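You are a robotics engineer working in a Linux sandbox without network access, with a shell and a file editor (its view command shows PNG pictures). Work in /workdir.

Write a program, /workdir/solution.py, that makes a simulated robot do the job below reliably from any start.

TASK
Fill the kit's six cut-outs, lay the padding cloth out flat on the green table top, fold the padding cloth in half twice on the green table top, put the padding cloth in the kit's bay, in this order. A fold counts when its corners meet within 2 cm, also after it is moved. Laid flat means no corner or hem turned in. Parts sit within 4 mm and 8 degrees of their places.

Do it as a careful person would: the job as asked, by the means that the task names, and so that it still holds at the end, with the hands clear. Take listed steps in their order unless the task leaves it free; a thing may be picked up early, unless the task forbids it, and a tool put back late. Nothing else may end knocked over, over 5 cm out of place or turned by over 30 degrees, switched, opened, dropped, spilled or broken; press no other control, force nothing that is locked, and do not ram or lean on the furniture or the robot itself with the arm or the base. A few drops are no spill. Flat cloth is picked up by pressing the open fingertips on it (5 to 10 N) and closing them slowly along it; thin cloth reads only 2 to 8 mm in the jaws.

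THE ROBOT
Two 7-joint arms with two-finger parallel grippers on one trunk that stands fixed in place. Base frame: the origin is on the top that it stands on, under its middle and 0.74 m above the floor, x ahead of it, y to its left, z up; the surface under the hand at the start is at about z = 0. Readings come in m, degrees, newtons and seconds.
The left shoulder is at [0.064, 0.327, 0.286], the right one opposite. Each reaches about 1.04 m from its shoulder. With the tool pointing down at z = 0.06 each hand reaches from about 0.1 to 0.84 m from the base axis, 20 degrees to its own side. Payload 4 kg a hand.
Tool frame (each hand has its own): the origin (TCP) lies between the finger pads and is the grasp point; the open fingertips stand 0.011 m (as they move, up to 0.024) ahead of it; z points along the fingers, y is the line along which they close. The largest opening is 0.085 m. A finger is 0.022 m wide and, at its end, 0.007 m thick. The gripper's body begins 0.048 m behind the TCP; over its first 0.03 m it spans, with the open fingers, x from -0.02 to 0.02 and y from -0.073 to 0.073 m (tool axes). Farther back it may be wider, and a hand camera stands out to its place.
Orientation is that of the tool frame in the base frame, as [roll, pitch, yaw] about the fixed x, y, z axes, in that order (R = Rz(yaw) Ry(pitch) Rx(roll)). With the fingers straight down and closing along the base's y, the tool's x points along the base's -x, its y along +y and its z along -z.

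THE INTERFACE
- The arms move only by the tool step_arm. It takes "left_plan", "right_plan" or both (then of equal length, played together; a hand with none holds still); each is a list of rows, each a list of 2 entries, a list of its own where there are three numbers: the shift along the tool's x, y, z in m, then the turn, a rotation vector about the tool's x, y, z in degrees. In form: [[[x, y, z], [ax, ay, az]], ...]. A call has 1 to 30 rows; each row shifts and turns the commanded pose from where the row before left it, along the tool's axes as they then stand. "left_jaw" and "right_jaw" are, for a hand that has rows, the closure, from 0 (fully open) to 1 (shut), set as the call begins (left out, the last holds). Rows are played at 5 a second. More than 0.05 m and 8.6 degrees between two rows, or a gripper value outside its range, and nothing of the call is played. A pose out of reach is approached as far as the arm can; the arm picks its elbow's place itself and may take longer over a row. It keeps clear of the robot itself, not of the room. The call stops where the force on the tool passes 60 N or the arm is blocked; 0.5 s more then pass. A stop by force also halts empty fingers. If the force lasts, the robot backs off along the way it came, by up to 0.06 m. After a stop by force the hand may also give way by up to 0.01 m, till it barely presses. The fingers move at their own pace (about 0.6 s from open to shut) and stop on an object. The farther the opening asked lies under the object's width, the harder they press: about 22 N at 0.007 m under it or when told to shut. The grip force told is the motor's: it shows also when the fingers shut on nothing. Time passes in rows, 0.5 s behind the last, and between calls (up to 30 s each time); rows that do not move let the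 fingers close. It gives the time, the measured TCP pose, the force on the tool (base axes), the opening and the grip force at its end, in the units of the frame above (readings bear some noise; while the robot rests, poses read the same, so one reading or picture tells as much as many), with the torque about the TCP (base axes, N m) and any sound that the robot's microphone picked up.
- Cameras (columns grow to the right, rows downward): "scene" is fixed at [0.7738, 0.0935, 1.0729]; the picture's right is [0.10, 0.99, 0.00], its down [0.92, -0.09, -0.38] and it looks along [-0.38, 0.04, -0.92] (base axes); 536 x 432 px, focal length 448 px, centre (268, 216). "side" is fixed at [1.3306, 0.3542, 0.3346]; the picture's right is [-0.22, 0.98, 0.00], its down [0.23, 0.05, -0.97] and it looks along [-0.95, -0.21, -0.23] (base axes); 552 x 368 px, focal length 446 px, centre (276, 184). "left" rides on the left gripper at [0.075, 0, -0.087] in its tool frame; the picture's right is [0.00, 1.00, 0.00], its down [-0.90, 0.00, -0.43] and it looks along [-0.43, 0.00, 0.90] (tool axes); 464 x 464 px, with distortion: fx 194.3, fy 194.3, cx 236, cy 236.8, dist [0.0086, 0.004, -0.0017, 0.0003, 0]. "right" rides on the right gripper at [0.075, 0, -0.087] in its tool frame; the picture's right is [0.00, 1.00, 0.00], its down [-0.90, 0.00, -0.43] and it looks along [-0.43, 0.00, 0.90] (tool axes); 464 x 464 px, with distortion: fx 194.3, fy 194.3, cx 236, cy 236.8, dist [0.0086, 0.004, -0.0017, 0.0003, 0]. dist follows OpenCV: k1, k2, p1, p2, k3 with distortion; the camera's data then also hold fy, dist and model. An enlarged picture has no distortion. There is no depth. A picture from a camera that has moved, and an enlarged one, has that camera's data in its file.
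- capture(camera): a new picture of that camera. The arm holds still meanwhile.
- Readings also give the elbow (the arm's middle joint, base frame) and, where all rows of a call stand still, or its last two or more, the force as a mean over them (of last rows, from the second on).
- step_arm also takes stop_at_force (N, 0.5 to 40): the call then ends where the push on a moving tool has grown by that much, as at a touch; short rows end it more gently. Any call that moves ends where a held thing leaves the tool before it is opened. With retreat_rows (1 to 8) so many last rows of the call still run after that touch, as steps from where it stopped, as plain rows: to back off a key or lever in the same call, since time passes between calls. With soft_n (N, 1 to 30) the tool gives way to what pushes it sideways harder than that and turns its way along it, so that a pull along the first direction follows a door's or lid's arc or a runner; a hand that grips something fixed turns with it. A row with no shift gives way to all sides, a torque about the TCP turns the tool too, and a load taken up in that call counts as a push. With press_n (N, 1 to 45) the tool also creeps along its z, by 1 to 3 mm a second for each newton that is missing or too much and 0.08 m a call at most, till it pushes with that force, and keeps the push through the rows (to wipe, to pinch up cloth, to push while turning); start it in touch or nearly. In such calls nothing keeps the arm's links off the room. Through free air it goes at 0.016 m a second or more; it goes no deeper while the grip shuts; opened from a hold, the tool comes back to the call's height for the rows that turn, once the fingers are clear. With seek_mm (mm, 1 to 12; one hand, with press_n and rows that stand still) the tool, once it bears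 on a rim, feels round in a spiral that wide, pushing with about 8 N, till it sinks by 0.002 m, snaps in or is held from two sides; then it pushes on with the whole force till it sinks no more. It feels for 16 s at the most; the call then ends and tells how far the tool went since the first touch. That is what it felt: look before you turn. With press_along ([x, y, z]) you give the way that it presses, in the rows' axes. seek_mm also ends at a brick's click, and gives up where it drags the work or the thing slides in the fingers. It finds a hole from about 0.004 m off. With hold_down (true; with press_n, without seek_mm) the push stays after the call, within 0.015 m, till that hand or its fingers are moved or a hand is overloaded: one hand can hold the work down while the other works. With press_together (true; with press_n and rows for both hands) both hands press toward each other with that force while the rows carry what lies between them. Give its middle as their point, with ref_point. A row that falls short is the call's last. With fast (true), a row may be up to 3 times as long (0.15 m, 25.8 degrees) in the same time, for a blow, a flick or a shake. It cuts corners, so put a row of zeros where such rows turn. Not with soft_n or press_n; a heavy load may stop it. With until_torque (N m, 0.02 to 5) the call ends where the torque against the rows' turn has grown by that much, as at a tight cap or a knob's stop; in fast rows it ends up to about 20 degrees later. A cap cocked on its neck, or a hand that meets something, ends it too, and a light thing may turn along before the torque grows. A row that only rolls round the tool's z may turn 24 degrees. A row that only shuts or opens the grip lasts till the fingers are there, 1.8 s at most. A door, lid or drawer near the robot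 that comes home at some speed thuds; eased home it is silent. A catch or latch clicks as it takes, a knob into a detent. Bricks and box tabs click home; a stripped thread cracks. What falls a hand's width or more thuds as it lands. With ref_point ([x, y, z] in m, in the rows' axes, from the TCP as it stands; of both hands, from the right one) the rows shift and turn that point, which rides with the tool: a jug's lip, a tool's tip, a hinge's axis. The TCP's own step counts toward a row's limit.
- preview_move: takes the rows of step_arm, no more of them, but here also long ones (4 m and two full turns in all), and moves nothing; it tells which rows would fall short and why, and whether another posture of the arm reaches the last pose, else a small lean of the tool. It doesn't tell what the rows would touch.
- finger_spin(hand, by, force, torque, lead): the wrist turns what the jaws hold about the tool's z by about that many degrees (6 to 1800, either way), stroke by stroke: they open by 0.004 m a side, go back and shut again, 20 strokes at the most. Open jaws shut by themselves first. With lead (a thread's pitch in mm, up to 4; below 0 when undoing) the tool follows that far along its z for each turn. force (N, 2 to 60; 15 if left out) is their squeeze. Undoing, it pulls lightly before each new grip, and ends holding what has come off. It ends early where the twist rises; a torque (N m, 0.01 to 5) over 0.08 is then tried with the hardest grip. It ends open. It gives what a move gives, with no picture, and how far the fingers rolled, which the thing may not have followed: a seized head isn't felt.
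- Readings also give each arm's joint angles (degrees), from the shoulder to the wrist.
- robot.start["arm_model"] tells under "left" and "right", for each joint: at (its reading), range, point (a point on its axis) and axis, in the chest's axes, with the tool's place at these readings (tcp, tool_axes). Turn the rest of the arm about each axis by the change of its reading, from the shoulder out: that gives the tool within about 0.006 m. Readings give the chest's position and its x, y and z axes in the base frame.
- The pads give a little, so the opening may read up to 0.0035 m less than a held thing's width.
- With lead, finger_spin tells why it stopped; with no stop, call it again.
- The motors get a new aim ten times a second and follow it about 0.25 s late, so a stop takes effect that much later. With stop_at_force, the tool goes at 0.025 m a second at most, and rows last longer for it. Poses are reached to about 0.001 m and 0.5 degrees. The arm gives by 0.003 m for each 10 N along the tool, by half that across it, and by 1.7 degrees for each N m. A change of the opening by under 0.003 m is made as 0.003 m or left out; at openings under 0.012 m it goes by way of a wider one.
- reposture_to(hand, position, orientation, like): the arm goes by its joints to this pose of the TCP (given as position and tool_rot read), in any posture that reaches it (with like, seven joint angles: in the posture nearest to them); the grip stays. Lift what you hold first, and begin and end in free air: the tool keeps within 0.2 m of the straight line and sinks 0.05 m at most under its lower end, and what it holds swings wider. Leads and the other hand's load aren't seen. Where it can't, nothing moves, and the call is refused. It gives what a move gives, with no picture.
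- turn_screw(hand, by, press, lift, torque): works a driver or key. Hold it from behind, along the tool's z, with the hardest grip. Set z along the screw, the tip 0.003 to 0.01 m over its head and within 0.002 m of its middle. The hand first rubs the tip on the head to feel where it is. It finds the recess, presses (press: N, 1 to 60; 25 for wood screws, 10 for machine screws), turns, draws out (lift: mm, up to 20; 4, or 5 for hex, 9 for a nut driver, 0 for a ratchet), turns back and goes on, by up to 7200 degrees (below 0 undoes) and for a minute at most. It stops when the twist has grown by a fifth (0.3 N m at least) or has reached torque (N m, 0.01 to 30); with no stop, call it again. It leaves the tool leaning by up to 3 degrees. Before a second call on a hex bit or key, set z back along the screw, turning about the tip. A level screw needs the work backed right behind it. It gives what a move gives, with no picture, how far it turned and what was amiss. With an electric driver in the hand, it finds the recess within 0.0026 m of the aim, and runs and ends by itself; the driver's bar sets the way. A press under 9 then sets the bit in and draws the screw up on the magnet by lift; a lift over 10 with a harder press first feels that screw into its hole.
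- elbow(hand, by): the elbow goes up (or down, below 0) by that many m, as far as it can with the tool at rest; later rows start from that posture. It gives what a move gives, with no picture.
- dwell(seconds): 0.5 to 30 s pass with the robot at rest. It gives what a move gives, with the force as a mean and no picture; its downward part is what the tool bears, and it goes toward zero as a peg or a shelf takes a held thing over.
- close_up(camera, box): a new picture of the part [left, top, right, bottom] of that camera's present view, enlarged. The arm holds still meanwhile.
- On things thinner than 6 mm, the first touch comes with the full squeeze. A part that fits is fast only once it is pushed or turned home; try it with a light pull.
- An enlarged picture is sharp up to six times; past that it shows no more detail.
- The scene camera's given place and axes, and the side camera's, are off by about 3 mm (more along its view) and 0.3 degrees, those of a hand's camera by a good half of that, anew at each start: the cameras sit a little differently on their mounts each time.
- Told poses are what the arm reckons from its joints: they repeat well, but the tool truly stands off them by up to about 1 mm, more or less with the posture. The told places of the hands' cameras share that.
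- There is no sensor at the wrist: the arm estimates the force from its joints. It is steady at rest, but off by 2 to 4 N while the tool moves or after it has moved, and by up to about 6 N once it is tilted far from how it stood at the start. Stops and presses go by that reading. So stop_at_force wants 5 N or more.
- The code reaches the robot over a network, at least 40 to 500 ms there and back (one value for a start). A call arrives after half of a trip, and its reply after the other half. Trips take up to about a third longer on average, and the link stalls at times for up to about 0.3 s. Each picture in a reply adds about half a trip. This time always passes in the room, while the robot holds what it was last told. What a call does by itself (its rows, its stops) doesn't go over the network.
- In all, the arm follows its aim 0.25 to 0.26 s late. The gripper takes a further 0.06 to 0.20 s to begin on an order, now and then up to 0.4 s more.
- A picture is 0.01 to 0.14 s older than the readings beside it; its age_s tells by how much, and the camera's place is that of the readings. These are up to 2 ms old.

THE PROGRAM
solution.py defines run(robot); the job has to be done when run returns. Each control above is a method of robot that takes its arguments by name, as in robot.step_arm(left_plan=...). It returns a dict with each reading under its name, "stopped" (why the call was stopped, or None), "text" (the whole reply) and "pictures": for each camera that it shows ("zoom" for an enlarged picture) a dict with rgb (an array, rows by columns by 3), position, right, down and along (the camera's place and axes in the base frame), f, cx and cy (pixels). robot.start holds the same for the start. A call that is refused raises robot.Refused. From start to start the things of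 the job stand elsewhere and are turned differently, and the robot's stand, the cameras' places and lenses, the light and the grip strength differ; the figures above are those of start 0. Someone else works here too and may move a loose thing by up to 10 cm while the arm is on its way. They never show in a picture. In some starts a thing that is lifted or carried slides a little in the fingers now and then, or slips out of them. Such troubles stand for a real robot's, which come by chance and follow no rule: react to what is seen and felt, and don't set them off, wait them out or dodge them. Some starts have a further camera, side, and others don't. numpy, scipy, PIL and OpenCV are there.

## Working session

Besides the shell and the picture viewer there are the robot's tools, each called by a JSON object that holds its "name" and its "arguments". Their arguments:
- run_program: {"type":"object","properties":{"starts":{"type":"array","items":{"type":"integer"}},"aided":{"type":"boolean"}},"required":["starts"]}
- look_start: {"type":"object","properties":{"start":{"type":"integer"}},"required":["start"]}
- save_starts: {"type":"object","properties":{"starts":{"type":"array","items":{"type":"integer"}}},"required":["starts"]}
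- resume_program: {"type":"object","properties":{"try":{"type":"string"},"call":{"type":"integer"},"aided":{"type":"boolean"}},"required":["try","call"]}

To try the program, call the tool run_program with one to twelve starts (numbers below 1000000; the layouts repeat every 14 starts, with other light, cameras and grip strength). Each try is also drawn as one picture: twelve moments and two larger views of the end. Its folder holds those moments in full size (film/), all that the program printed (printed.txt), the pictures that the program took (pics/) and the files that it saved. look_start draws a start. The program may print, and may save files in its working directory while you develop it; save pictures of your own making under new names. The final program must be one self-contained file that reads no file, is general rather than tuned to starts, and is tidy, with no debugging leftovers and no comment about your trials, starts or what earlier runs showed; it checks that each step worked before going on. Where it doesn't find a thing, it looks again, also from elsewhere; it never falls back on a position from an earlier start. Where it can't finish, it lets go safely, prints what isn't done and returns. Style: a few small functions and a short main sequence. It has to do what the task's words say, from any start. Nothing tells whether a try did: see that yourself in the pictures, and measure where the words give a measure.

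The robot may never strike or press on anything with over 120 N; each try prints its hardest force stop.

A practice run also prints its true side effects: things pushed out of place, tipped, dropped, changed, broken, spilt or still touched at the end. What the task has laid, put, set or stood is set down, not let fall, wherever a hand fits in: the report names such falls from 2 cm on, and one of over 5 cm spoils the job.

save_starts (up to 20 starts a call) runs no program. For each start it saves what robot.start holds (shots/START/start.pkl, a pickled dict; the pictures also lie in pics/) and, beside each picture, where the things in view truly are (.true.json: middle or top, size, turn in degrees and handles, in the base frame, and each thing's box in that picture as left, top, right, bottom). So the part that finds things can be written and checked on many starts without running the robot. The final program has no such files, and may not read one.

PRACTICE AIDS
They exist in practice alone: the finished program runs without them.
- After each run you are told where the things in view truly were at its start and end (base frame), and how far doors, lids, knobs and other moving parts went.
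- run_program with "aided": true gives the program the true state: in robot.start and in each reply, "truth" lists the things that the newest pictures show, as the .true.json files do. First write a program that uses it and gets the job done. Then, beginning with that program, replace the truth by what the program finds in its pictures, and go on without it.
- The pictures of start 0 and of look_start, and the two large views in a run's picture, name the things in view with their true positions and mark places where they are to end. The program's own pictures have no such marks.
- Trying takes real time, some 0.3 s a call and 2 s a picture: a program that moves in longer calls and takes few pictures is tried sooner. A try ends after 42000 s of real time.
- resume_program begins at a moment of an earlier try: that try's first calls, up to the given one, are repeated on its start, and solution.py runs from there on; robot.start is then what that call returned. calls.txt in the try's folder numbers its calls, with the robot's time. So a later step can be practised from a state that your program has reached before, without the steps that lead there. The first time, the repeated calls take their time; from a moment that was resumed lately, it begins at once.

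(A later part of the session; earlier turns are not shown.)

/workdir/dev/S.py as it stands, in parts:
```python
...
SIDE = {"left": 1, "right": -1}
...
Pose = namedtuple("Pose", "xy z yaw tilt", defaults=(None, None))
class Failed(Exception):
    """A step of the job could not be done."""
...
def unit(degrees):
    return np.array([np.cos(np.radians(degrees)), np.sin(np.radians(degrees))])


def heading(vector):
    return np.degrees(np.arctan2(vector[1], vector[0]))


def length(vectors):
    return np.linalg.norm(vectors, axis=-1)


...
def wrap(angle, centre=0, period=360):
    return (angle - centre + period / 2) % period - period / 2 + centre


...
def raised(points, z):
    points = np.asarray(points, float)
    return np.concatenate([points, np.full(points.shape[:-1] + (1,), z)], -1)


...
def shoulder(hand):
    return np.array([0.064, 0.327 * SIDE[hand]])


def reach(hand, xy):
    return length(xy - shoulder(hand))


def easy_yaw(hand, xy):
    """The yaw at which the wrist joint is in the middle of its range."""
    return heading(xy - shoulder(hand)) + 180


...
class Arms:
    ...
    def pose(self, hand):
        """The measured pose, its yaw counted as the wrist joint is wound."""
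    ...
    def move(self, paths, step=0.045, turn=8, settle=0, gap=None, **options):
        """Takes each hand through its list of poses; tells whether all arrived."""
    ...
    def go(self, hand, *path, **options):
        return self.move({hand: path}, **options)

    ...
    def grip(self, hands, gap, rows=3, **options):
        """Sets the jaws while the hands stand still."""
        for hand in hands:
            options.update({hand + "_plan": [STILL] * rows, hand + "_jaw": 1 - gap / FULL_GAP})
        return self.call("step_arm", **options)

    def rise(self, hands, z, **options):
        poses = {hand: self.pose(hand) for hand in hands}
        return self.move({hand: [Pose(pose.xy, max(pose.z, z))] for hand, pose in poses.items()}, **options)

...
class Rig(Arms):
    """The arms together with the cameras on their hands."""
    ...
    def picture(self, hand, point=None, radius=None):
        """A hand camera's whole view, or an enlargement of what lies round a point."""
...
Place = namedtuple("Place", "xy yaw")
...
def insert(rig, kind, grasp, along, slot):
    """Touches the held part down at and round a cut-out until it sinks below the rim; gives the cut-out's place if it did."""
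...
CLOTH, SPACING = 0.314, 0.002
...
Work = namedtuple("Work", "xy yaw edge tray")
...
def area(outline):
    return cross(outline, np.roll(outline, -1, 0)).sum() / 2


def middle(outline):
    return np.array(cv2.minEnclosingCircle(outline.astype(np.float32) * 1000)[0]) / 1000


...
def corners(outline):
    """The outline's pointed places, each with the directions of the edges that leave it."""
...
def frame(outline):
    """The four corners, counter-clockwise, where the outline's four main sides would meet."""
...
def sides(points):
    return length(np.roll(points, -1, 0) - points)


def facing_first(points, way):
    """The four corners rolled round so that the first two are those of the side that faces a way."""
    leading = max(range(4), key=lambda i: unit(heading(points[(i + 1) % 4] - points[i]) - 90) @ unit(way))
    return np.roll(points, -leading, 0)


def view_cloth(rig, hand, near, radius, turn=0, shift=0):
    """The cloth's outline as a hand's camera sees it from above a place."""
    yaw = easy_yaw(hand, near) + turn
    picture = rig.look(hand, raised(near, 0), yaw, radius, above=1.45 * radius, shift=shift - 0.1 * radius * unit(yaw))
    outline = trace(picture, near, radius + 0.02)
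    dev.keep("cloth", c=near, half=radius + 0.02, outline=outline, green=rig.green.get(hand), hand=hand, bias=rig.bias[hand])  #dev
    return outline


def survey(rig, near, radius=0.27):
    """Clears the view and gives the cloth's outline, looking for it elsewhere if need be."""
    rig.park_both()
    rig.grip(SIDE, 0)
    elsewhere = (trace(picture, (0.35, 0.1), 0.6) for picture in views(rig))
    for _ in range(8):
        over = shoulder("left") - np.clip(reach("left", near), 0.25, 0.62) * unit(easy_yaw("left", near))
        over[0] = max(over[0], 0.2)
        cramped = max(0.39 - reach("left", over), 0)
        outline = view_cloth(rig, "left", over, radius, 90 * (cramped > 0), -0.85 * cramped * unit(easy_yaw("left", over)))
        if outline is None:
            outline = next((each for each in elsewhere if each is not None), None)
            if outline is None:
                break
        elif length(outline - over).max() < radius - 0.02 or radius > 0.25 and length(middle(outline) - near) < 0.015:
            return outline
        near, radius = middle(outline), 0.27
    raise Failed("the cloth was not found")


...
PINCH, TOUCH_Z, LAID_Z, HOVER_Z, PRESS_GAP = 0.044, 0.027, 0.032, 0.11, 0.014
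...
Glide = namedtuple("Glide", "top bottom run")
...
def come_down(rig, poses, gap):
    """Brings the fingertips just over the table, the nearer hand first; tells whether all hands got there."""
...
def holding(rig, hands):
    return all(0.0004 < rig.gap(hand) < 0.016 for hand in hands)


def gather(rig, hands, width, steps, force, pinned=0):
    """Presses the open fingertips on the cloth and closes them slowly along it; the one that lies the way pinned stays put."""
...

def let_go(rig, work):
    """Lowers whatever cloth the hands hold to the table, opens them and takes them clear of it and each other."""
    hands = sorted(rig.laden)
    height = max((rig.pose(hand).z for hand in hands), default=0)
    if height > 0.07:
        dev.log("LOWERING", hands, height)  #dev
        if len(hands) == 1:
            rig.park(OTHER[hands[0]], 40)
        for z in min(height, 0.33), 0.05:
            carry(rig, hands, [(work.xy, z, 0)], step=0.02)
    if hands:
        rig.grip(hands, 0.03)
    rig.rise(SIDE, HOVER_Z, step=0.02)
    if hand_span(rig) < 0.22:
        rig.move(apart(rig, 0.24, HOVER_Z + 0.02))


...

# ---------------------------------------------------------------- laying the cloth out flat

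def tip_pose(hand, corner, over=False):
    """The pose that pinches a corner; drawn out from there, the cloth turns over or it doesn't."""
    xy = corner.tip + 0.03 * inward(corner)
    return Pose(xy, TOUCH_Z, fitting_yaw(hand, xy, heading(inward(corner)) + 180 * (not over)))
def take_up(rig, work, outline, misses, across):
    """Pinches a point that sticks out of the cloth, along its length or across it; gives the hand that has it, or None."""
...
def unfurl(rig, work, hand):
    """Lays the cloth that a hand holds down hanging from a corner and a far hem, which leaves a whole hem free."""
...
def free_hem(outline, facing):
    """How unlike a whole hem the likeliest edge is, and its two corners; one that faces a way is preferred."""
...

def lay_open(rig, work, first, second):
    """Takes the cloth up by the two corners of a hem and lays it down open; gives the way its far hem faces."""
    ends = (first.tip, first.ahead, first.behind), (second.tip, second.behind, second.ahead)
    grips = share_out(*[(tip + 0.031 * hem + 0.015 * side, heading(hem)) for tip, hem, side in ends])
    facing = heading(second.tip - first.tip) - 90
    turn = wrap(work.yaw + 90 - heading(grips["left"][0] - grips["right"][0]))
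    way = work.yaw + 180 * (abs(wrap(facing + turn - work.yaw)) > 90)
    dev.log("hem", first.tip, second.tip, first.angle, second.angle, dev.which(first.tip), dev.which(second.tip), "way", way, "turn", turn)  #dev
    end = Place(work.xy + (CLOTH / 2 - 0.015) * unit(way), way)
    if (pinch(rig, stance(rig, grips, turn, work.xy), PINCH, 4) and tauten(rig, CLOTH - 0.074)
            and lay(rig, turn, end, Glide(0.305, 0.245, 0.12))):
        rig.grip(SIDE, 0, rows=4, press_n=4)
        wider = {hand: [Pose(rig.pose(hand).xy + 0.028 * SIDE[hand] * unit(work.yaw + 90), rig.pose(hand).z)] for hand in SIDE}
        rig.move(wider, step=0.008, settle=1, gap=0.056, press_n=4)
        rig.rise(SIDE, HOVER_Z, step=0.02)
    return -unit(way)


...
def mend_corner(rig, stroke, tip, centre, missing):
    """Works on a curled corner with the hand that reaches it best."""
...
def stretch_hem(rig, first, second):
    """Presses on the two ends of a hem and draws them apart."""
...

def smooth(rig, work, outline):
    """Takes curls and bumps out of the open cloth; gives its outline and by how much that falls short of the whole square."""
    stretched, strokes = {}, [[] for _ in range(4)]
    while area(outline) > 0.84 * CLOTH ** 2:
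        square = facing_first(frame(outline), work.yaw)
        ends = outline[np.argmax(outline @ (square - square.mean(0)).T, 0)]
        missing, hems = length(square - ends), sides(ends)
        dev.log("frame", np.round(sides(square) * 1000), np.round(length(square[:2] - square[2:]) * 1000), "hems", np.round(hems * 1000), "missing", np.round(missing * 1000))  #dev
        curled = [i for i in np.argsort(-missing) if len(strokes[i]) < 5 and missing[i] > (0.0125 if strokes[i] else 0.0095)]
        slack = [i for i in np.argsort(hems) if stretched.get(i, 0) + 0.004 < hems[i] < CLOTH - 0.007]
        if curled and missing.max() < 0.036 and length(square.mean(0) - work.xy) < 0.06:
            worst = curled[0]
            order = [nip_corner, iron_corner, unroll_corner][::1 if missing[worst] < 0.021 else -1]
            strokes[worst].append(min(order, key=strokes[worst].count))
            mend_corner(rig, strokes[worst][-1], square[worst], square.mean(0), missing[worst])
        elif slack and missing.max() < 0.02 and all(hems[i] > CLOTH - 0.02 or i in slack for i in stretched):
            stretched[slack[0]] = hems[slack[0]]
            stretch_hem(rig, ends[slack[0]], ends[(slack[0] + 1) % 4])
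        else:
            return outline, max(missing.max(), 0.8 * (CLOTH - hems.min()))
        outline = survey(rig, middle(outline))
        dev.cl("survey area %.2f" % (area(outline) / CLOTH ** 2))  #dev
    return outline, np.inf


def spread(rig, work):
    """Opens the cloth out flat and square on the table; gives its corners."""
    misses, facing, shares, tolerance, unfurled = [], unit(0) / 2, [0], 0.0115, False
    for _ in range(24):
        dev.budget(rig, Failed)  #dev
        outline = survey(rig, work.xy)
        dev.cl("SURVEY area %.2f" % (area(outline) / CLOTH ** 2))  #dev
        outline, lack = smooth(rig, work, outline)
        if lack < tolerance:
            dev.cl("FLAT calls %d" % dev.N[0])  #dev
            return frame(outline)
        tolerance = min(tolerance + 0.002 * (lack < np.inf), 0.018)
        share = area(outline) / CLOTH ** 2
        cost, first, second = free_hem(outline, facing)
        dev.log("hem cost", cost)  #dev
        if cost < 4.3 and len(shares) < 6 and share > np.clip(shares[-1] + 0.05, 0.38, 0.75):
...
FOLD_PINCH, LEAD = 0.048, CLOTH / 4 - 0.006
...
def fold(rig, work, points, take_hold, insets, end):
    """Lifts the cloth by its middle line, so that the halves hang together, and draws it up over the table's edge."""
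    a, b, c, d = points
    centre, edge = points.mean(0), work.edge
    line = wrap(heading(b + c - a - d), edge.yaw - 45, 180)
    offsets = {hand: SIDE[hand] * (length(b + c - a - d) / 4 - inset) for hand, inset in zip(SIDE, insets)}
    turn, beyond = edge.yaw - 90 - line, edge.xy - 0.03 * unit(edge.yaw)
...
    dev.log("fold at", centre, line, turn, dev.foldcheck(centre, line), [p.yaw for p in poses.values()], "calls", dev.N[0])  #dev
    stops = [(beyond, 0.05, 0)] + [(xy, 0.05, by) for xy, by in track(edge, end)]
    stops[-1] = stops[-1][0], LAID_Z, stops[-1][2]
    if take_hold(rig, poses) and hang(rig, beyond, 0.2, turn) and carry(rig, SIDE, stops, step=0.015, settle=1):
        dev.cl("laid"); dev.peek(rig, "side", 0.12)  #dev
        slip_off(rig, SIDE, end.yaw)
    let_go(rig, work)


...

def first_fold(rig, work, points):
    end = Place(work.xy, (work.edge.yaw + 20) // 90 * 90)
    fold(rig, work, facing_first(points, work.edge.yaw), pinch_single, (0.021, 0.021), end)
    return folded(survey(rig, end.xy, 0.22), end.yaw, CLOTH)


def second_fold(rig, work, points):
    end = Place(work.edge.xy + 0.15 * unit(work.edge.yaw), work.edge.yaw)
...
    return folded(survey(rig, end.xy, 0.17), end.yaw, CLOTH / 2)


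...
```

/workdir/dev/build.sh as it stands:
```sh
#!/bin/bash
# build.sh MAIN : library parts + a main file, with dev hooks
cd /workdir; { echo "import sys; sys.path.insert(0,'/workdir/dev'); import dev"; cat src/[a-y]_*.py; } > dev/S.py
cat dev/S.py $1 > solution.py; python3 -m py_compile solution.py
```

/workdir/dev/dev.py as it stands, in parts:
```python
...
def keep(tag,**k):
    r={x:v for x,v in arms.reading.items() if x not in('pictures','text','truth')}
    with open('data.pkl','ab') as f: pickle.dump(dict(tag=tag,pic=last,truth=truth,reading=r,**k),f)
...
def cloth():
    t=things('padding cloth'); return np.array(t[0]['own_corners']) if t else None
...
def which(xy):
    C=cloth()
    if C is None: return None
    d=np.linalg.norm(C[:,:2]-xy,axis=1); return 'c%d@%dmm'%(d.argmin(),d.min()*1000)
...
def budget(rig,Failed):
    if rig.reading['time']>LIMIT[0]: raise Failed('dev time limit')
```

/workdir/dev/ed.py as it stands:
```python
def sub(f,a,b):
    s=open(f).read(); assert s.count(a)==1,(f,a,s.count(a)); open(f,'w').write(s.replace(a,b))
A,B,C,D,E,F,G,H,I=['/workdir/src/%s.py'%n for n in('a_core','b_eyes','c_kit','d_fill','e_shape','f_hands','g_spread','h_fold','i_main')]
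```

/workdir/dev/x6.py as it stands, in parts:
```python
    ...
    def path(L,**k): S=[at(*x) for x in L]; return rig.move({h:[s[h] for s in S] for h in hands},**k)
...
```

```bash
cd /workdir; cat > dev/t25.py <<'E'
# corner offsets after each fold, in the frame of the crease, by layer
import re,glob,sys,numpy as np
for a in sys.argv[1:]:
  for d in sorted(glob.glob('/workdir/runs/'+a),key=lambda d:int(d.split('start')[-1])):
    L=open(d+'/log.txt').read().split('\n'); ninety=any('CLOTH calls' in l and re.search(r'\] -?0 \[',l) for l in L); k=0
    pts=lambda l:np.array([[int(x) for x in t.split()] for t in re.findall(r'\(([-\d ]+)\)',l)],float)
    def rel(C,ang):
        y=np.radians(ang); R=np.c_[C[:,:2]@[np.cos(y),np.sin(y)],C[:,:2]@[-np.sin(y),np.cos(y)],C[:,2]]; return R
    s=''
    for i,l in enumerate(L):
        if 'fold at' in l:
            n,e=[np.array(x.split(),float) for x in re.findall(r'[ne] \[([-\d. ]+)\]',l)]
            if np.ptp(e)>200: top=n>0; far=e>0; k=1; order=[int(np.flatnonzero((top==t)&(far==f))[0]) for t,f in((1,1),(0,1),(0,0),(1,0))]; s+='\n%s f1 n%s'%(d[-2:],np.int32(abs(n[order])))
            else: k=2; s+='\n   f2 n%s e%s'%(np.int32(abs(n[order])),np.int32(e[order]))
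        if 'doubled gaps' in l: s+=' g'+l.split()[-1][:-1]
        if ' # folded' in l:
            C=pts(l)[order]; B='BAY' in L[i-2]
            if k==1:
                R=rel(C,180 if ninety else 45); s+=' -> %s %s'%(np.int32(np.r_[R[0,:2]-R[1,:2],R[0,2]]),np.int32(np.r_[R[3,:2]-R[2,:2],R[3,2]]))
            else:
                R=rel(C,(90 if ninety else 0) if B else (180 if ninety else 90)); R[:,:2]-=R[3,:2]; s+=' -> '+('B' if B else '')+' '.join('%d,%d,%d'%tuple(r) for r in R[:3])
    print(s[1:])
E
python3 dev/t25.py '107_*'
```

```text
42 f1 n[157 157 157 153] -> [-3  0  7] [ 0 -3  5]
   f2 n[155 156 160 156] e[-78 -74 -76 -77] g0.0107 -> -5,4,10 -5,4,8 -15,-3,2 -> B-1,4,14 -1,4,12 -8,-3,7
43 f1 n[156 158 159 149] -> [-4 -1  3] [ 0 -7 18]
   f2 n[157 155 160 152] e[-78 -74 -68 -67] g0.0049 -> -22,-3,4 -20,-7,2 -10,-5,1 -> B-8,-2,11 -8,-6,8 -2,-4,6
44 f1 n[158 154 158 153] -> [ 0 -2  6] [-3 -3 14]
   f2 n[157 155 161 157] e[-76 -76 -71 -74] g0.004 -> -15,4,9 -17,1,8 -17,2,4 -> B-6,3,14 -6,1,13 -7,0,9
45 f1 n[157 155 148 159] -> [-4  3 11] [-4 -2  2]
   f2 n[156 159 156 154] e[-77 -73 -72 -76] g0.0052 -> -10,-5,13 -10,-4,9 -9,-7,4 -> B-6,-5,18 -6,-4,14 -6,-5,8
45 f1 n[159 152 152 161] -> [-6  4 10] [-3 -3  2]
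   f2 n[155 159 158 155] e[-79 -73 -76 -79] g0.0048 -> -6,-7,12 -12,-6,10 -12,-12,6 -> B-5,-6,18 -9,-5,15 -8,-8,10
46 f1 n[151 150 160 152] -> [-1  4 16] [-1  2  2]
   f2 n[151 155 157 160] e[-73 -71 -74 -75] g0.0051 -> -8,-6,19 -7,-3,4 -11,-9,4 -> B-5,-7,23 -5,-4,9 -7,-8,8
47 f1 n[139 157 158 158] -> [16 12 15] [-4 -1  2]
   f2 n[144 156 160 158] e[-58 -75 -73 -78] g0.0059 -> 0,-26,18 -10,-3,3 -10,-3,1 -> B8,-23,23 -7,-3,7 -8,-2,5
48 f1 n[151 149 158 156] -> [-4 -3  8] [-4 -7  8]
   f2 n[161 158 157 150] e[-73 -69 -76 -80] g0.0109 -> -19,-3,4 -56,-92,3 -60,-97,1
49 f1 n[158 152 156 153] -> [-9 -6  2] [ 2 -4 16]
   f2 n[161 155 159 154] e[-80 -70 -74 -72] g0.0041 -> -5,-19,7 -5,-21,5 -21,-4,5
49 f1 n[157 153 158 158] -> [-14  15   1] [ 1 16  1]
   f2 n[149 165 148 165] e[-76 -62 -66 -65] g0.0121 -> 22,21,1 -39,-72,3 -38,-83,1
50 f1 n[156 157 157 155] -> [-15  -4   6] [-2 -7  1]
   f2 n[158 154 163 155] e[-80 -64 -69 -72] g0.0041 -> -12,8,13 -21,-2,6 -21,-1,5 -> B2,6,20 -3,-5,15 -3,-2,13
51 f1 n[158 156 128 154] -> [-2  0  2] [-33  27   2]
   f2 n[159 159 126 155] e[-81 -78 -43 -75] g0.0036 -> -9,5,17 -9,0,6 19,-27,2 -> B-5,-1,24 -3,-3,14 21,-33,6
52 f1 n[153 157 161 155] -> [-2 -4  7] [ -1 -11   1]
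   f2 n[160 155 163 152] e[-78 -76 -71 -73] g0.0043 -> -123,70,8 -121,65,3 -116,70,4 -> B-56,16,19 -53,10,9 -55,11,5
53 f1 n[154 144 159 153] -> [-1 -1  3] [-2 -2  3]
   f2 n[156 155 161 159] e[-75 -73 -75 -77] g0.0065 -> -7,3,7 -12,-2,2 -9,3,1 -> B-5,2,10 -7,0,8 -7,2,6
```

```bash
cd /workdir; for s in 43 44 50 42 53; do grep -A7 "doubled gaps" runs/107_start$s/log.txt | grep -E "# (hang|laid|released)" | cut -c8-85; echo; done
```

```text
 # hang (161 -463 57) (171 -458 48) (173 -441 56) (182 -425 65) open 0.09 top 
 # laid (161 -327 3) (165 -324 2) (164 -314 1) (160 -305 1) open 0.23 top 0.04
 # released (161 -327 4) (165 -325 2) (163 -315 1) (158 -305 1) open 0.26 top 

 # hang (166 -465 58) (177 -411 67) (169 -445 47) (174 -453 48) open 0.09 top 
 # laid (161 -322 8) (165 -307 1) (163 -323 3) (163 -323 7) open 0.23 top 0.04
 # released (161 -320 9) (165 -305 1) (163 -322 4) (164 -322 8) open 0.25 top 

 # hang (168 -436 39) (179 -409 65) (158 -467 56) (174 -451 40) open 0.08 top 
 # laid (171 -334 4) (171 -311 3) (162 -323 11) (173 -334 6) open 0.23 top 0.0
 # released (172 -334 5) (171 -313 3) (163 -325 13) (173 -334 6) open 0.27 top

 # hang (173 -448 36) (170 -439 51) (163 -463 55) (168 -460 50) open 0.07 top 
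 # laid (168 -332 2) (165 -317 1) (161 -322 9) (162 -322 8) open 0.24 top 0.03
 # released (168 -332 2) (165 -317 1) (161 -322 10) (161 -322 8) open 0.26 top

 # hang (173 -494 58) (168 -462 57) (168 -466 49) (172 -466 60) open 0.08 top 
 # laid (166 -330 6) (167 -317 1) (164 -325 2) (168 -329 2) open 0.23 top 0.04
 # released (163 -324 7) (166 -317 1) (163 -326 1) (168 -329 2) open 0.26 top 
```

```bash
cd /workdir; python3 - <<'E'
import sys; sys.path.insert(0,'dev')
from ed import *
s=open(G).read(); i=s.index('def smooth(')
s=s[:i]+'''def smooth(rig, work, outline):
    """Takes curls and bumps out of open cloth as far as that goes; gives its outline."""
    stretched, plans = {}, {}
    while area(outline) > OPEN * CLOTH ** 2:
        square, ends = extent(outline, work.yaw)
        missing, hems = length(square - ends), sides(ends)
        dev.log("frame", np.round(sides(square) * 1000), np.round(length(square[:2] - square[2:]) * 1000), "hems", np.round(hems * 1000), "missing", np.round(missing * 1000))  #dev
        curled = [i for i in np.argsort(-missing) if missing[i] > (CURL if i in plans else 0.0095)]
        slack = [i for i in np.argsort(hems) if stretched.get(i, 0) + 0.004 < hems[i] < CLOTH - 0.007]
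        if curled and missing.max() < 0.036 and length(square.mean(0) - work.xy) < 0.06:
            worst, large = curled[0], missing[curled[0]] > 0.021
            plan = plans.setdefault(worst, [iron_corner, nip_corner, nip_corner, unroll_corner] if large else
                                    [nip_corner, iron_corner, unroll_corner, nip_corner])
            if len(plan) <= 2 * large:
                break
            mend_corner(rig, plan.pop(0), square[worst], square.mean(0), missing[worst])
        elif slack and not curled and all(hems[i] > CLOTH - 0.02 or i in slack for i in stretched):
            stretched[slack[0]] = hems[slack[0]]
            stretch_hem(rig, ends[slack[0]], ends[(slack[0] + 1) % 4])
        else:
            break
        outline = survey(rig, middle(outline))
        dev.cl("survey area %.2f" % (area(outline) / CLOTH ** 2))  #dev
    return outline


def turn_over(rig, work, first, second):
    """Lays the cloth on its other face, irons the trailing corners there, and lays it open again from these."""
    dev.log("TURNOVER")  #dev
    facing = lay_open(rig, work, first, second, over=True)
    for strokes_left in 2, 1, 0:
        outline = survey(rig, work.xy)
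        dev.cl("survey area %.2f" % (area(outline) / CLOTH ** 2))  #dev
        if area(outline) < 0.7 * CLOTH ** 2:
            return facing
        square, ends = extent(outline, heading(facing))
        missing = length(square - ends)[:2]
        if not (strokes_left and 0.0095 < missing.max() < 0.05):
            break
        mend_corner(rig, iron_corner, square[missing.argmax()], square.mean(0), missing.max())
    _, first, second = free_hem(outline, 8 * facing)
    return lay_open(rig, work, first, second) if first else facing


def flaws(outline):
    """How far the worst corner of open cloth falls short, the way from it to the middle, and how far the worst hem does."""
    if area(outline) < OPEN * CLOTH ** 2:
        return np.inf, np.zeros(2), np.inf
    square, ends = extent(outline, 0)
    missing = length(square - ends)
    return missing.max(), unit(heading(square.mean(0) - square[missing.argmax()])), CLOTH - sides(ends).min()


def spread(rig, work):
    """Opens the cloth out flat and square on the table; gives its corners."""
    misses, facing, shares, unfurled = [], unit(0) / 2, [0], False
    for attempt in range(30):
        dev.budget(rig, Failed)  #dev
        outline = survey(rig, work.xy)
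        dev.cl("SURVEY area %.2f" % (area(outline) / CLOTH ** 2))  #dev
        outline = smooth(rig, work, outline)
        share, (curl, away, slack) = area(outline) / CLOTH ** 2, flaws(outline)
        if curl < CURL and slack < 0.014 + attempt / 2500:
            dev.cl("FLAT calls %d" % dev.N[0])  #dev
            return frame(outline)
        stubborn = CURL <= curl < (0.07 if shares[-1] > OPEN else 0.036)
        cost, first, second = free_hem(outline, 4 * away if stubborn else facing)
        dev.log("hem cost", cost)  #dev
        if cost < 4.3 and len(shares) < 6 and share > np.clip(shares[-1] + 0.05, 0.38, 0.75):
            facing, unfurled = (turn_over if stubborn else lay_open)(rig, work, first, second), False
            shares.append(share)
        else:
            unfurl(rig, work, take_up(rig, work, outline, misses, across=unfurled and share > 0.28))
            let_go(rig, work)
            facing, shares, unfurled = unit(0) / 2, [0], True
    raise Failed("the cloth could not be laid out flat")
'''
open(G,'w').write(s)
sub(G,'''# ---------------------------------------------------------------- laying the cloth out flat
''','''# ---------------------------------------------------------------- laying the cloth out flat

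OPEN, CURL = 0.84, 0.0125

''')
sub(G,'''def lay_open(rig, work, first, second):
    """Takes the cloth up by the two corners of a hem and lays it down open; gives the way its far hem faces."""''','''def lay_open(rig, work, first, second, over=False):
    """Takes the cloth up by a hem's corners and lays it down open, or turned over; gives the way its far hem faces."""''')
sub(G,'''work.yaw + 180 * (abs(wrap(facing + turn - work.yaw)) > 90)''','''work.yaw + 180 * ((abs(wrap(facing + turn - work.yaw)) > 90) != over)''')
sub(G,'(CLOTH / 2 - 0.015) * unit(way)','(CLOTH / 2 - 0.015 - 0.02 * over) * unit(way)')
sub(G,'Glide(0.305, 0.245, 0.12))):','Glide(0.305, 0.245, 0.12)) and not over):')
sub(G,'''        rig.rise(SIDE, HOVER_Z, step=0.02)
    return -unit(way)''','''    let_go(rig, work)
    return -unit(way)''')
sub(E,'''def view_cloth(''','''def extent(outline, way):
    """The corners of the shape that the cloth would fill, the first two facing a way, and its own ends near them."""
    square = facing_first(frame(outline), way)
    return square, outline[np.argmax(outline @ (square - square.mean(0)).T, 0)]


def view_cloth(''')
sub(E,'''def survey(rig, near, radius=0.27):''','''def overhead(rig, near, radius):
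    """The place nearest to a wanted one that the left camera can look down on, and the outline seen from there."""
    back = unit(easy_yaw("left", near))
    over = np.maximum(shoulder("left") - np.clip(reach("left", near), 0.25, 0.62) * back, (0.2, -1))
    cramped = max(0.39 - reach("left", over), 0)
    return over, view_cloth(rig, "left", over, radius, 90 * (cramped > 0), -0.85 * cramped * back)


def survey(rig, near, radius=0.27):''')
sub(E,'''        over = shoulder("left") - np.clip(reach("left", near), 0.25, 0.62) * unit(easy_yaw("left", near))
        over[0] = max(over[0], 0.2)
        cramped = max(0.39 - reach("left", over), 0)
        outline = view_cloth(rig, "left", over, radius, 90 * (cramped > 0), -0.85 * cramped * unit(easy_yaw("left", over)))
''','''        over, outline = overhead(rig, near, radius)
''')
sub(H,'edge.xy - 0.03 * unit(edge.yaw)','edge.xy - 0.075 * unit(edge.yaw)')
sub(H,'''def first_fold(rig, work, points):
    end = Place(work.xy, (work.edge.yaw + 20) // 90 * 90)
    fold(rig, work, facing_first(points, work.edge.yaw), pinch_single''','''def tip_shortfall(rig, tip, centre):
    """How far a corner falls short of its place when seen from right above, as one does that stands up."""
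    outline = overhead(rig, tip, 0.22)[1]
    short = np.inf if outline is None else ((tip - outline) @ unit(heading(tip - centre))).min()
    dev.log("  tip", dev.which(tip), short, dev.cloth()[length(dev.cloth()[:, :2] - tip).argmin(), 2])  #dev
    return short


def first_fold(rig, work, points):
    """Folds along the middle line that will leave a flat-lying corner on top of the stack."""
    end, centre = Place(work.xy, (work.edge.yaw + 20) // 90 * 90), points.mean(0)
    points = facing_first(points, work.edge.yaw)
    if tip_shortfall(rig, points[3], centre) > max(tip_shortfall(rig, points[0], centre), 0.002) + 0.002:
        points = np.roll(points, -1, 0)
    fold(rig, work, points, pinch_single''')
E
cat > dev/x36.py <<'E'

def pinch_doubled(rig, poses):
    crease, hems = poses["left"], poses["right"]._replace(z=TOUCH_Z + HOV)
    come_down(rig, {"left": crease, "right": hems}, FOLD_PINCH); G=[]; c=(crease.xy+hems.xy)/2; line=heading(crease.xy-hems.xy)
    def see(tag):
        C=dev.cloth(); n=(C[:,:2]-c)@unit(line-90); e=(C[:,:2]-c)@unit(line); dev.log('%s g%.1f n%s e%s'%(tag,1000*rig.gap('right'),np.int32(n*1000),np.int32(e*1000)))
        rig.picture('right',raised(hems.xy,0.015),0.055); dev.keep('peek')
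    gather(rig, ["left"], FOLD_PINCH, 5, 8)
    for lift,slack,W in LIFTS:
        rig.grip(['right'],W)
        rig.go("left", Pose(crease.xy + slack * unit(heading(hems.xy - crease.xy)), TOUCH_Z + lift), step=0.012, settle=2); see('lift')
        for gap, rows in (0.034, 3), (0.019, 3), (0.008, 3), (0, 6):
            rig.grip(["right"], gap, rows=rows)
            if gap in(0.019,0): see('close')
        if 0.0028<rig.gap('right')<0.008: break
    rig.laden.add("right")
    rig.move({hand: [Pose(pose.xy, 0.06)] for hand, pose in poses.items()}, step=0.012); see('up')
    return holding(rig, SIDE)
def run(robot):
    rig=Rig(robot); dev.RESUMED[0]=True; dev.YAW[0]=WORK.yaw
    way=(WORK.edge.yaw + 20) // 90 * 90
    second_fold(rig,WORK,facing_first(frame(survey(rig,WORK.xy,0.22)),way))
W45=Work(np.array([0.3461,0.079]),45,Place(np.array([0.4843,-0.1228]),135),Place(np.array([0.594,0.311]),45))
E
grep "CLOTH calls" runs/107_start48/log.txt; grep "CLOTH calls" runs/107_start45/log.txt
```

```text
  657 CLOTH calls 368 [[0.331 0.   ] 0 [[ 0.527 -0.045] 180] [[0.3   0.543] 90]]
  405 CLOTH calls 212 [[0.331 0.   ] 0 [[ 0.527 -0.045] 180] [[0.3   0.543] 90]]
```

```bash
cd /workdir && ls && wc -l src/*.py && cat dev/final.sh && cat dev/bv.sh && cat dev/x36.py && cat dev/x0.py
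```

```text
__pycache__
dev
pics
runs
shots
solution.py
src
start0
  220 src/a_core.py
  167 src/b_eyes.py
  188 src/c_kit.py
  209 src/d_fill.py
  143 src/e_shape.py
  136 src/f_hands.py
  248 src/g_spread.py
  129 src/h_fold.py
   52 src/i_main.py
 1492 total
#!/bin/bash
# final.sh : the self-contained program without dev hooks
cd /workdir; cat src/[a-y]_*.py | grep -v '#dev$' > solution.py; python3 -m py_compile solution.py; grep -n 'dev\b' solution.py; wc -l solution.py
#!/bin/bash
# bv.sh MAIN "assignments"
cd /workdir; (cat $1; echo "$2") > dev/_v.py; dev/build.sh dev/_v.py

def pinch_doubled(rig, poses):
    crease, hems = poses["left"], poses["right"]._replace(z=TOUCH_Z + HOV)
    come_down(rig, {"left": crease, "right": hems}, FOLD_PINCH); G=[]; c=(crease.xy+hems.xy)/2; line=heading(crease.xy-hems.xy)
    def see(tag):
        C=dev.cloth(); n=(C[:,:2]-c)@unit(line-90); e=(C[:,:2]-c)@unit(line); dev.log('%s g%.1f n%s e%s'%(tag,1000*rig.gap('right'),np.int32(n*1000),np.int32(e*1000)))
        rig.picture('right',raised(hems.xy,0.015),0.055); dev.keep('peek')
    gather(rig, ["left"], FOLD_PINCH, 5, 8)
    for lift,slack,W in LIFTS:
        rig.grip(['right'],W)
        rig.go("left", Pose(crease.xy + slack * unit(heading(hems.xy - crease.xy)), TOUCH_Z + lift), step=0.012, settle=2); see('lift')
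        for gap, rows in (0.034, 3), (0.019, 3), (0.008, 3), (0, 6):
            rig.grip(["right"], gap, rows=rows)
            if gap in(0.019,0): see('close')
        if 0.0028<rig.gap('right')<0.008: break
    rig.laden.add("right")
    rig.move({hand: [Pose(pose.xy, 0.06)] for hand, pose in poses.items()}, step=0.012); see('up')
    return holding(rig, SIDE)
def run(robot):
    rig=Rig(robot); dev.RESUMED[0]=True; dev.YAW[0]=WORK.yaw
    way=(WORK.edge.yaw + 20) // 90 * 90
    second_fold(rig,WORK,facing_first(frame(survey(rig,WORK.xy,0.22)),way))
W45=Work(np.array([0.3461,0.079]),45,Place(np.array([0.4843,-0.1228]),135),Place(np.array([0.594,0.311]),45))
```

```bash
cd /workdir && cat src/h_fold.py src/i_main.py
```

```text
# ---------------------------------------------------------------- folding and packing

FOLD_PINCH, LEAD = 0.048, CLOTH / 4 - 0.006


def pinch_single(rig, poses):
    return pinch(rig, poses, FOLD_PINCH, 6)


def pinch_doubled(rig, poses):
    """Lifts doubled cloth by its fold, so that a ridge of both layers rises into the other hand's jaws."""
    crease, hems = poses["left"], poses["right"]._replace(z=TOUCH_Z + 0.001)
    if not come_down(rig, {"left": crease, "right": hems}, FOLD_PINCH):
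        return False
    gather(rig, ["left"], FOLD_PINCH, 5, 8)
    if not holding(rig, ["left"]):
        return False
    rig.go("left", Pose(crease.xy + 0.004 * unit(heading(hems.xy - crease.xy)), TOUCH_Z + 0.055), step=0.012, settle=2)
    for gap, rows in (0.034, 3), (0.019, 3), (0.008, 3), (0, 6):
        rig.grip(["right"], gap, rows=rows)
    rig.laden.add("right")
    rig.move({hand: [Pose(pose.xy, 0.06)] for hand, pose in poses.items()}, step=0.012)
    dev.log("  doubled gaps", [rig.gap(h) for h in SIDE])  #dev
    dev.cl("pinched")  #dev
    return holding(rig, SIDE)


def slip_off(rig, hands, way):
    """Lets a laid fold out of the jaws without pushing its top layer back."""
    poses = {hand: rig.pose(hand) for hand in hands}
    rig.move({hand: [Pose(pose.xy + 0.006 * unit(way), pose.z)] for hand, pose in poses.items()}, gap=0.018, settle=3)
    rig.move({hand: [Pose(pose.xy + 0.016 * unit(way), pose.z + 0.04)] for hand, pose in poses.items()}, step=0.01)
    dev.cl("released")  #dev


def track(start, end):
    """Where the folded edge goes, and how far it has turned, as the cloth's middle follows a smooth curve."""
    pull, t = length(end.xy - start.xy) / 3, np.linspace(0, 1, 13)[:, None]
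    knots = start.xy, start.xy + pull * unit(start.yaw), end.xy - pull * unit(end.yaw), end.xy
    points = sum(ways * t ** i * (1 - t) ** (3 - i) * knot for i, (ways, knot) in enumerate(zip((1, 3, 3, 1), knots)))
    yaws = [*heading(np.gradient(points, axis=0).T)[1:-1], end.yaw]
    return [(xy + LEAD * unit(yaw), wrap(yaw - start.yaw)) for xy, yaw in zip(points[1:], yaws)]


def fold(rig, work, points, take_hold, insets, end):
    """Lifts the cloth by its middle line, so that the halves hang together, and draws it up over the table's edge."""
    a, b, c, d = points
    centre, edge = points.mean(0), work.edge
    line = wrap(heading(b + c - a - d), edge.yaw - 45, 180)
    offsets = {hand: SIDE[hand] * (length(b + c - a - d) / 4 - inset) for hand, inset in zip(SIDE, insets)}
    turn, beyond = edge.yaw - 90 - line, edge.xy - 0.075 * unit(edge.yaw)
    poses = stance(rig, {hand: (centre + offset * unit(line), line + 90) for hand, offset in offsets.items()}, turn, edge.xy)
    dev.log("fold at", centre, line, turn, dev.foldcheck(centre, line), [p.yaw for p in poses.values()], "calls", dev.N[0])  #dev
    stops = [(beyond, 0.05, 0)] + [(xy, 0.05, by) for xy, by in track(edge, end)]
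    stops[-1] = stops[-1][0], LAID_Z, stops[-1][2]
    if take_hold(rig, poses) and hang(rig, beyond, 0.2, turn) and carry(rig, SIDE, stops, step=0.015, settle=1):
        dev.cl("laid"); dev.peek(rig, "side", 0.12)  #dev
        slip_off(rig, SIDE, end.yaw)
    let_go(rig, work)


def folded(outline, way, width):
    """The corners of cloth that lies neatly folded with a crease of some width facing a way, or None."""
    points = facing_first(frame(outline), way)
    excess = sides(points) - np.tile((width, CLOTH / 2), 2)
    astray = max(abs(cv2.pointPolygonTest(np.float32(points) * 1000, point * 1000, True)) for point in outline) / 1000
    dev.result("fold1" if width == CLOTH else "fold2"); dev.cl("folded"); dev.log("CHECK excess", np.round(excess * 1000), "astray", round(astray * 1000), "missing", [round(1000 * length(outline - q).min()) for q in points], "calls", dev.N[0])  #dev
    return points if -0.016 < excess.min() and excess.max() < 0.02 and astray < 0.014 else None


def tip_shortfall(rig, tip, centre):
    """How far a corner falls short of its place when seen from right above, as one does that stands up."""
    outline = overhead(rig, tip, 0.22)[1]
    short = np.inf if outline is None else ((tip - outline) @ unit(heading(tip - centre))).min()
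    dev.log("  tip", dev.which(tip), short, dev.cloth()[length(dev.cloth()[:, :2] - tip).argmin(), 2])  #dev
    return short


def first_fold(rig, work, points):
    """Folds along the middle line that will leave a flat-lying corner on top of the stack."""
    end, centre = Place(work.xy, (work.edge.yaw + 20) // 90 * 90), points.mean(0)
    points = facing_first(points, work.edge.yaw)
    if tip_shortfall(rig, points[3], centre) > max(tip_shortfall(rig, points[0], centre), 0.002) + 0.002:
        points = np.roll(points, -1, 0)
    fold(rig, work, points, pinch_single, (0.021, 0.021), end)
    return folded(survey(rig, end.xy, 0.22), end.yaw, CLOTH)


def second_fold(rig, work, points):
    end = Place(work.edge.xy + 0.15 * unit(work.edge.yaw), work.edge.yaw)
    fold(rig, work, np.roll(points, -1, 0), pinch_doubled, (0.008, 0.016), end)
    return folded(survey(rig, end.xy, 0.17), end.yaw, CLOTH / 2)


def draw_into_bay(rig, tray, crease, depth):
    """Pins the folded cloth some depth behind its last crease, takes it by that and draws it over the bay's wall."""
    way, wall = unit(tray.yaw), tray.xy + turned((-0.115, BAY.mean(0)[1]), tray.yaw)
    turn, back = wrap(tray.yaw - crease.yaw), -unit(crease.yaw)
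    far, width = 0.186 - depth / 3, depth + 0.014
    course = track(Place(crease.xy + (LEAD + depth - 0.022) * back, crease.yaw), Place(wall + 0.03 * way, tray.yaw))
    course.append((wall + far * way, turn))
    heights = (-0.09, -0.025, 0.03, 0.11, far), (0.048, 0.09, 0.09, 0.065, BAY_FLOOR + LAID_Z + 0.003)
    stops = [(place, np.interp((place - wall) @ way, *heights), by) for place, by in course]
    poses = stance(rig, {"left": (crease.xy + (depth - width / 2) * back, crease.yaw)}, turn, wall)
    if pinch(rig, poses, width, 6, pinned=back) and carry(rig, ["left"], stops, step=0.015, settle=1):
        dev.cl("in"); dev.peek(rig, "side", 0.15)  #dev
        slip_off(rig, ["left"], tray.yaw)


def pack(rig, work, points):
    """Puts the folded cloth in the bay, taking it again if it stays behind; gives its corners if it lies there neatly."""
    tray = find_tray(rig)
    bay = tray.xy + turned(BAY.mean(0), tray.yaw)
    for depth in 0.023, 0.044, 0.036, 0.05:
        facing = heading(points[1] - points[0]) - 90
        draw_into_bay(rig, tray, Place(points[:2].mean(0), facing), depth)
        let_go(rig, work)
        outline = survey(rig, bay, 0.17)
        inside = turned(outline - bay, -tray.yaw)
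        dev.log("BAY margins", np.round((inside.min(0) - BAY.min(0) + BAY.mean(0)) * 1000), np.round((BAY.max(0) - BAY.mean(0) - inside.max(0)) * 1000))  #dev
        if (abs(inside) < np.ptp(BAY, axis=0) / 2 + 0.004).all():
            return folded(outline, tray.yaw, CLOTH / 2)
        stayed = length(middle(outline) - points.mean(0)) < 0.05
        points = folded(outline, facing, CLOTH / 2) if stayed else None
        if points is None:
            break
    return None


# ---------------------------------------------------------------- the job

def fill_kit(rig):
    tray = find_tray(rig)
    calibrate(rig, tray)
    for kind, index in itertools.product(KINDS, range(len(ROWS))):
        dev.log("FILL", kind.name, index)  #dev
        tray = fill(rig, tray, kind, index)


def stow_cloth(rig):
    """Spreads, folds and packs the cloth, starting over where a step does not come out neatly."""
    work = work_place(rig, find_tray(rig))
    dev.YAW[0] = work.yaw; dev.log("CLOTH calls", dev.N[0], work)  #dev
    for _ in range(8):
        points = spread(rig, work)
        for step in first_fold, second_fold, pack:
            points = step(rig, work, points)
            if points is None:
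                break
        else:
            return
    raise Failed("the cloth did not end up neatly folded in the bay")


def withdraw(rig):
    """Sets down whatever a hand still holds, and takes both hands clear."""
    for hand in SIDE:
        if rig.gap(hand) > 0.001 and rig.reading[hand + "_grasp_force"] > 10:
            rig.go(hand, Pose(rig.pose(hand).xy, TOUCH_Z), step=0.005, stop_at_force=6)
            rig.grip([hand], min(rig.gap(hand) + 0.02, FULL_GAP))
    rig.park_both()


def run(robot):
    rig = Rig(robot)
    dev.RESUMED[0] = robot.start["time"] > 1  #dev
    steps = [(fill_kit, "filling the cut-outs"), (stow_cloth, "spreading, folding and packing the cloth")]
    steps = steps[dev.RESUMED[0]:]  #dev
    try:
        withdraw(rig)
        while steps:
            steps[0][0](rig)
            steps.pop(0)
    except (Failed, robot.Refused) as error:
        dev.log("FAILED", error)  #dev
        print(f"Stopped because {error}. Not done: {'; '.join(name for _, name in steps)}.")
    with contextlib.suppress(robot.Refused):
        withdraw(rig)
    dev.log("END real", dev.time.time() - dev.T0)  #dev
```

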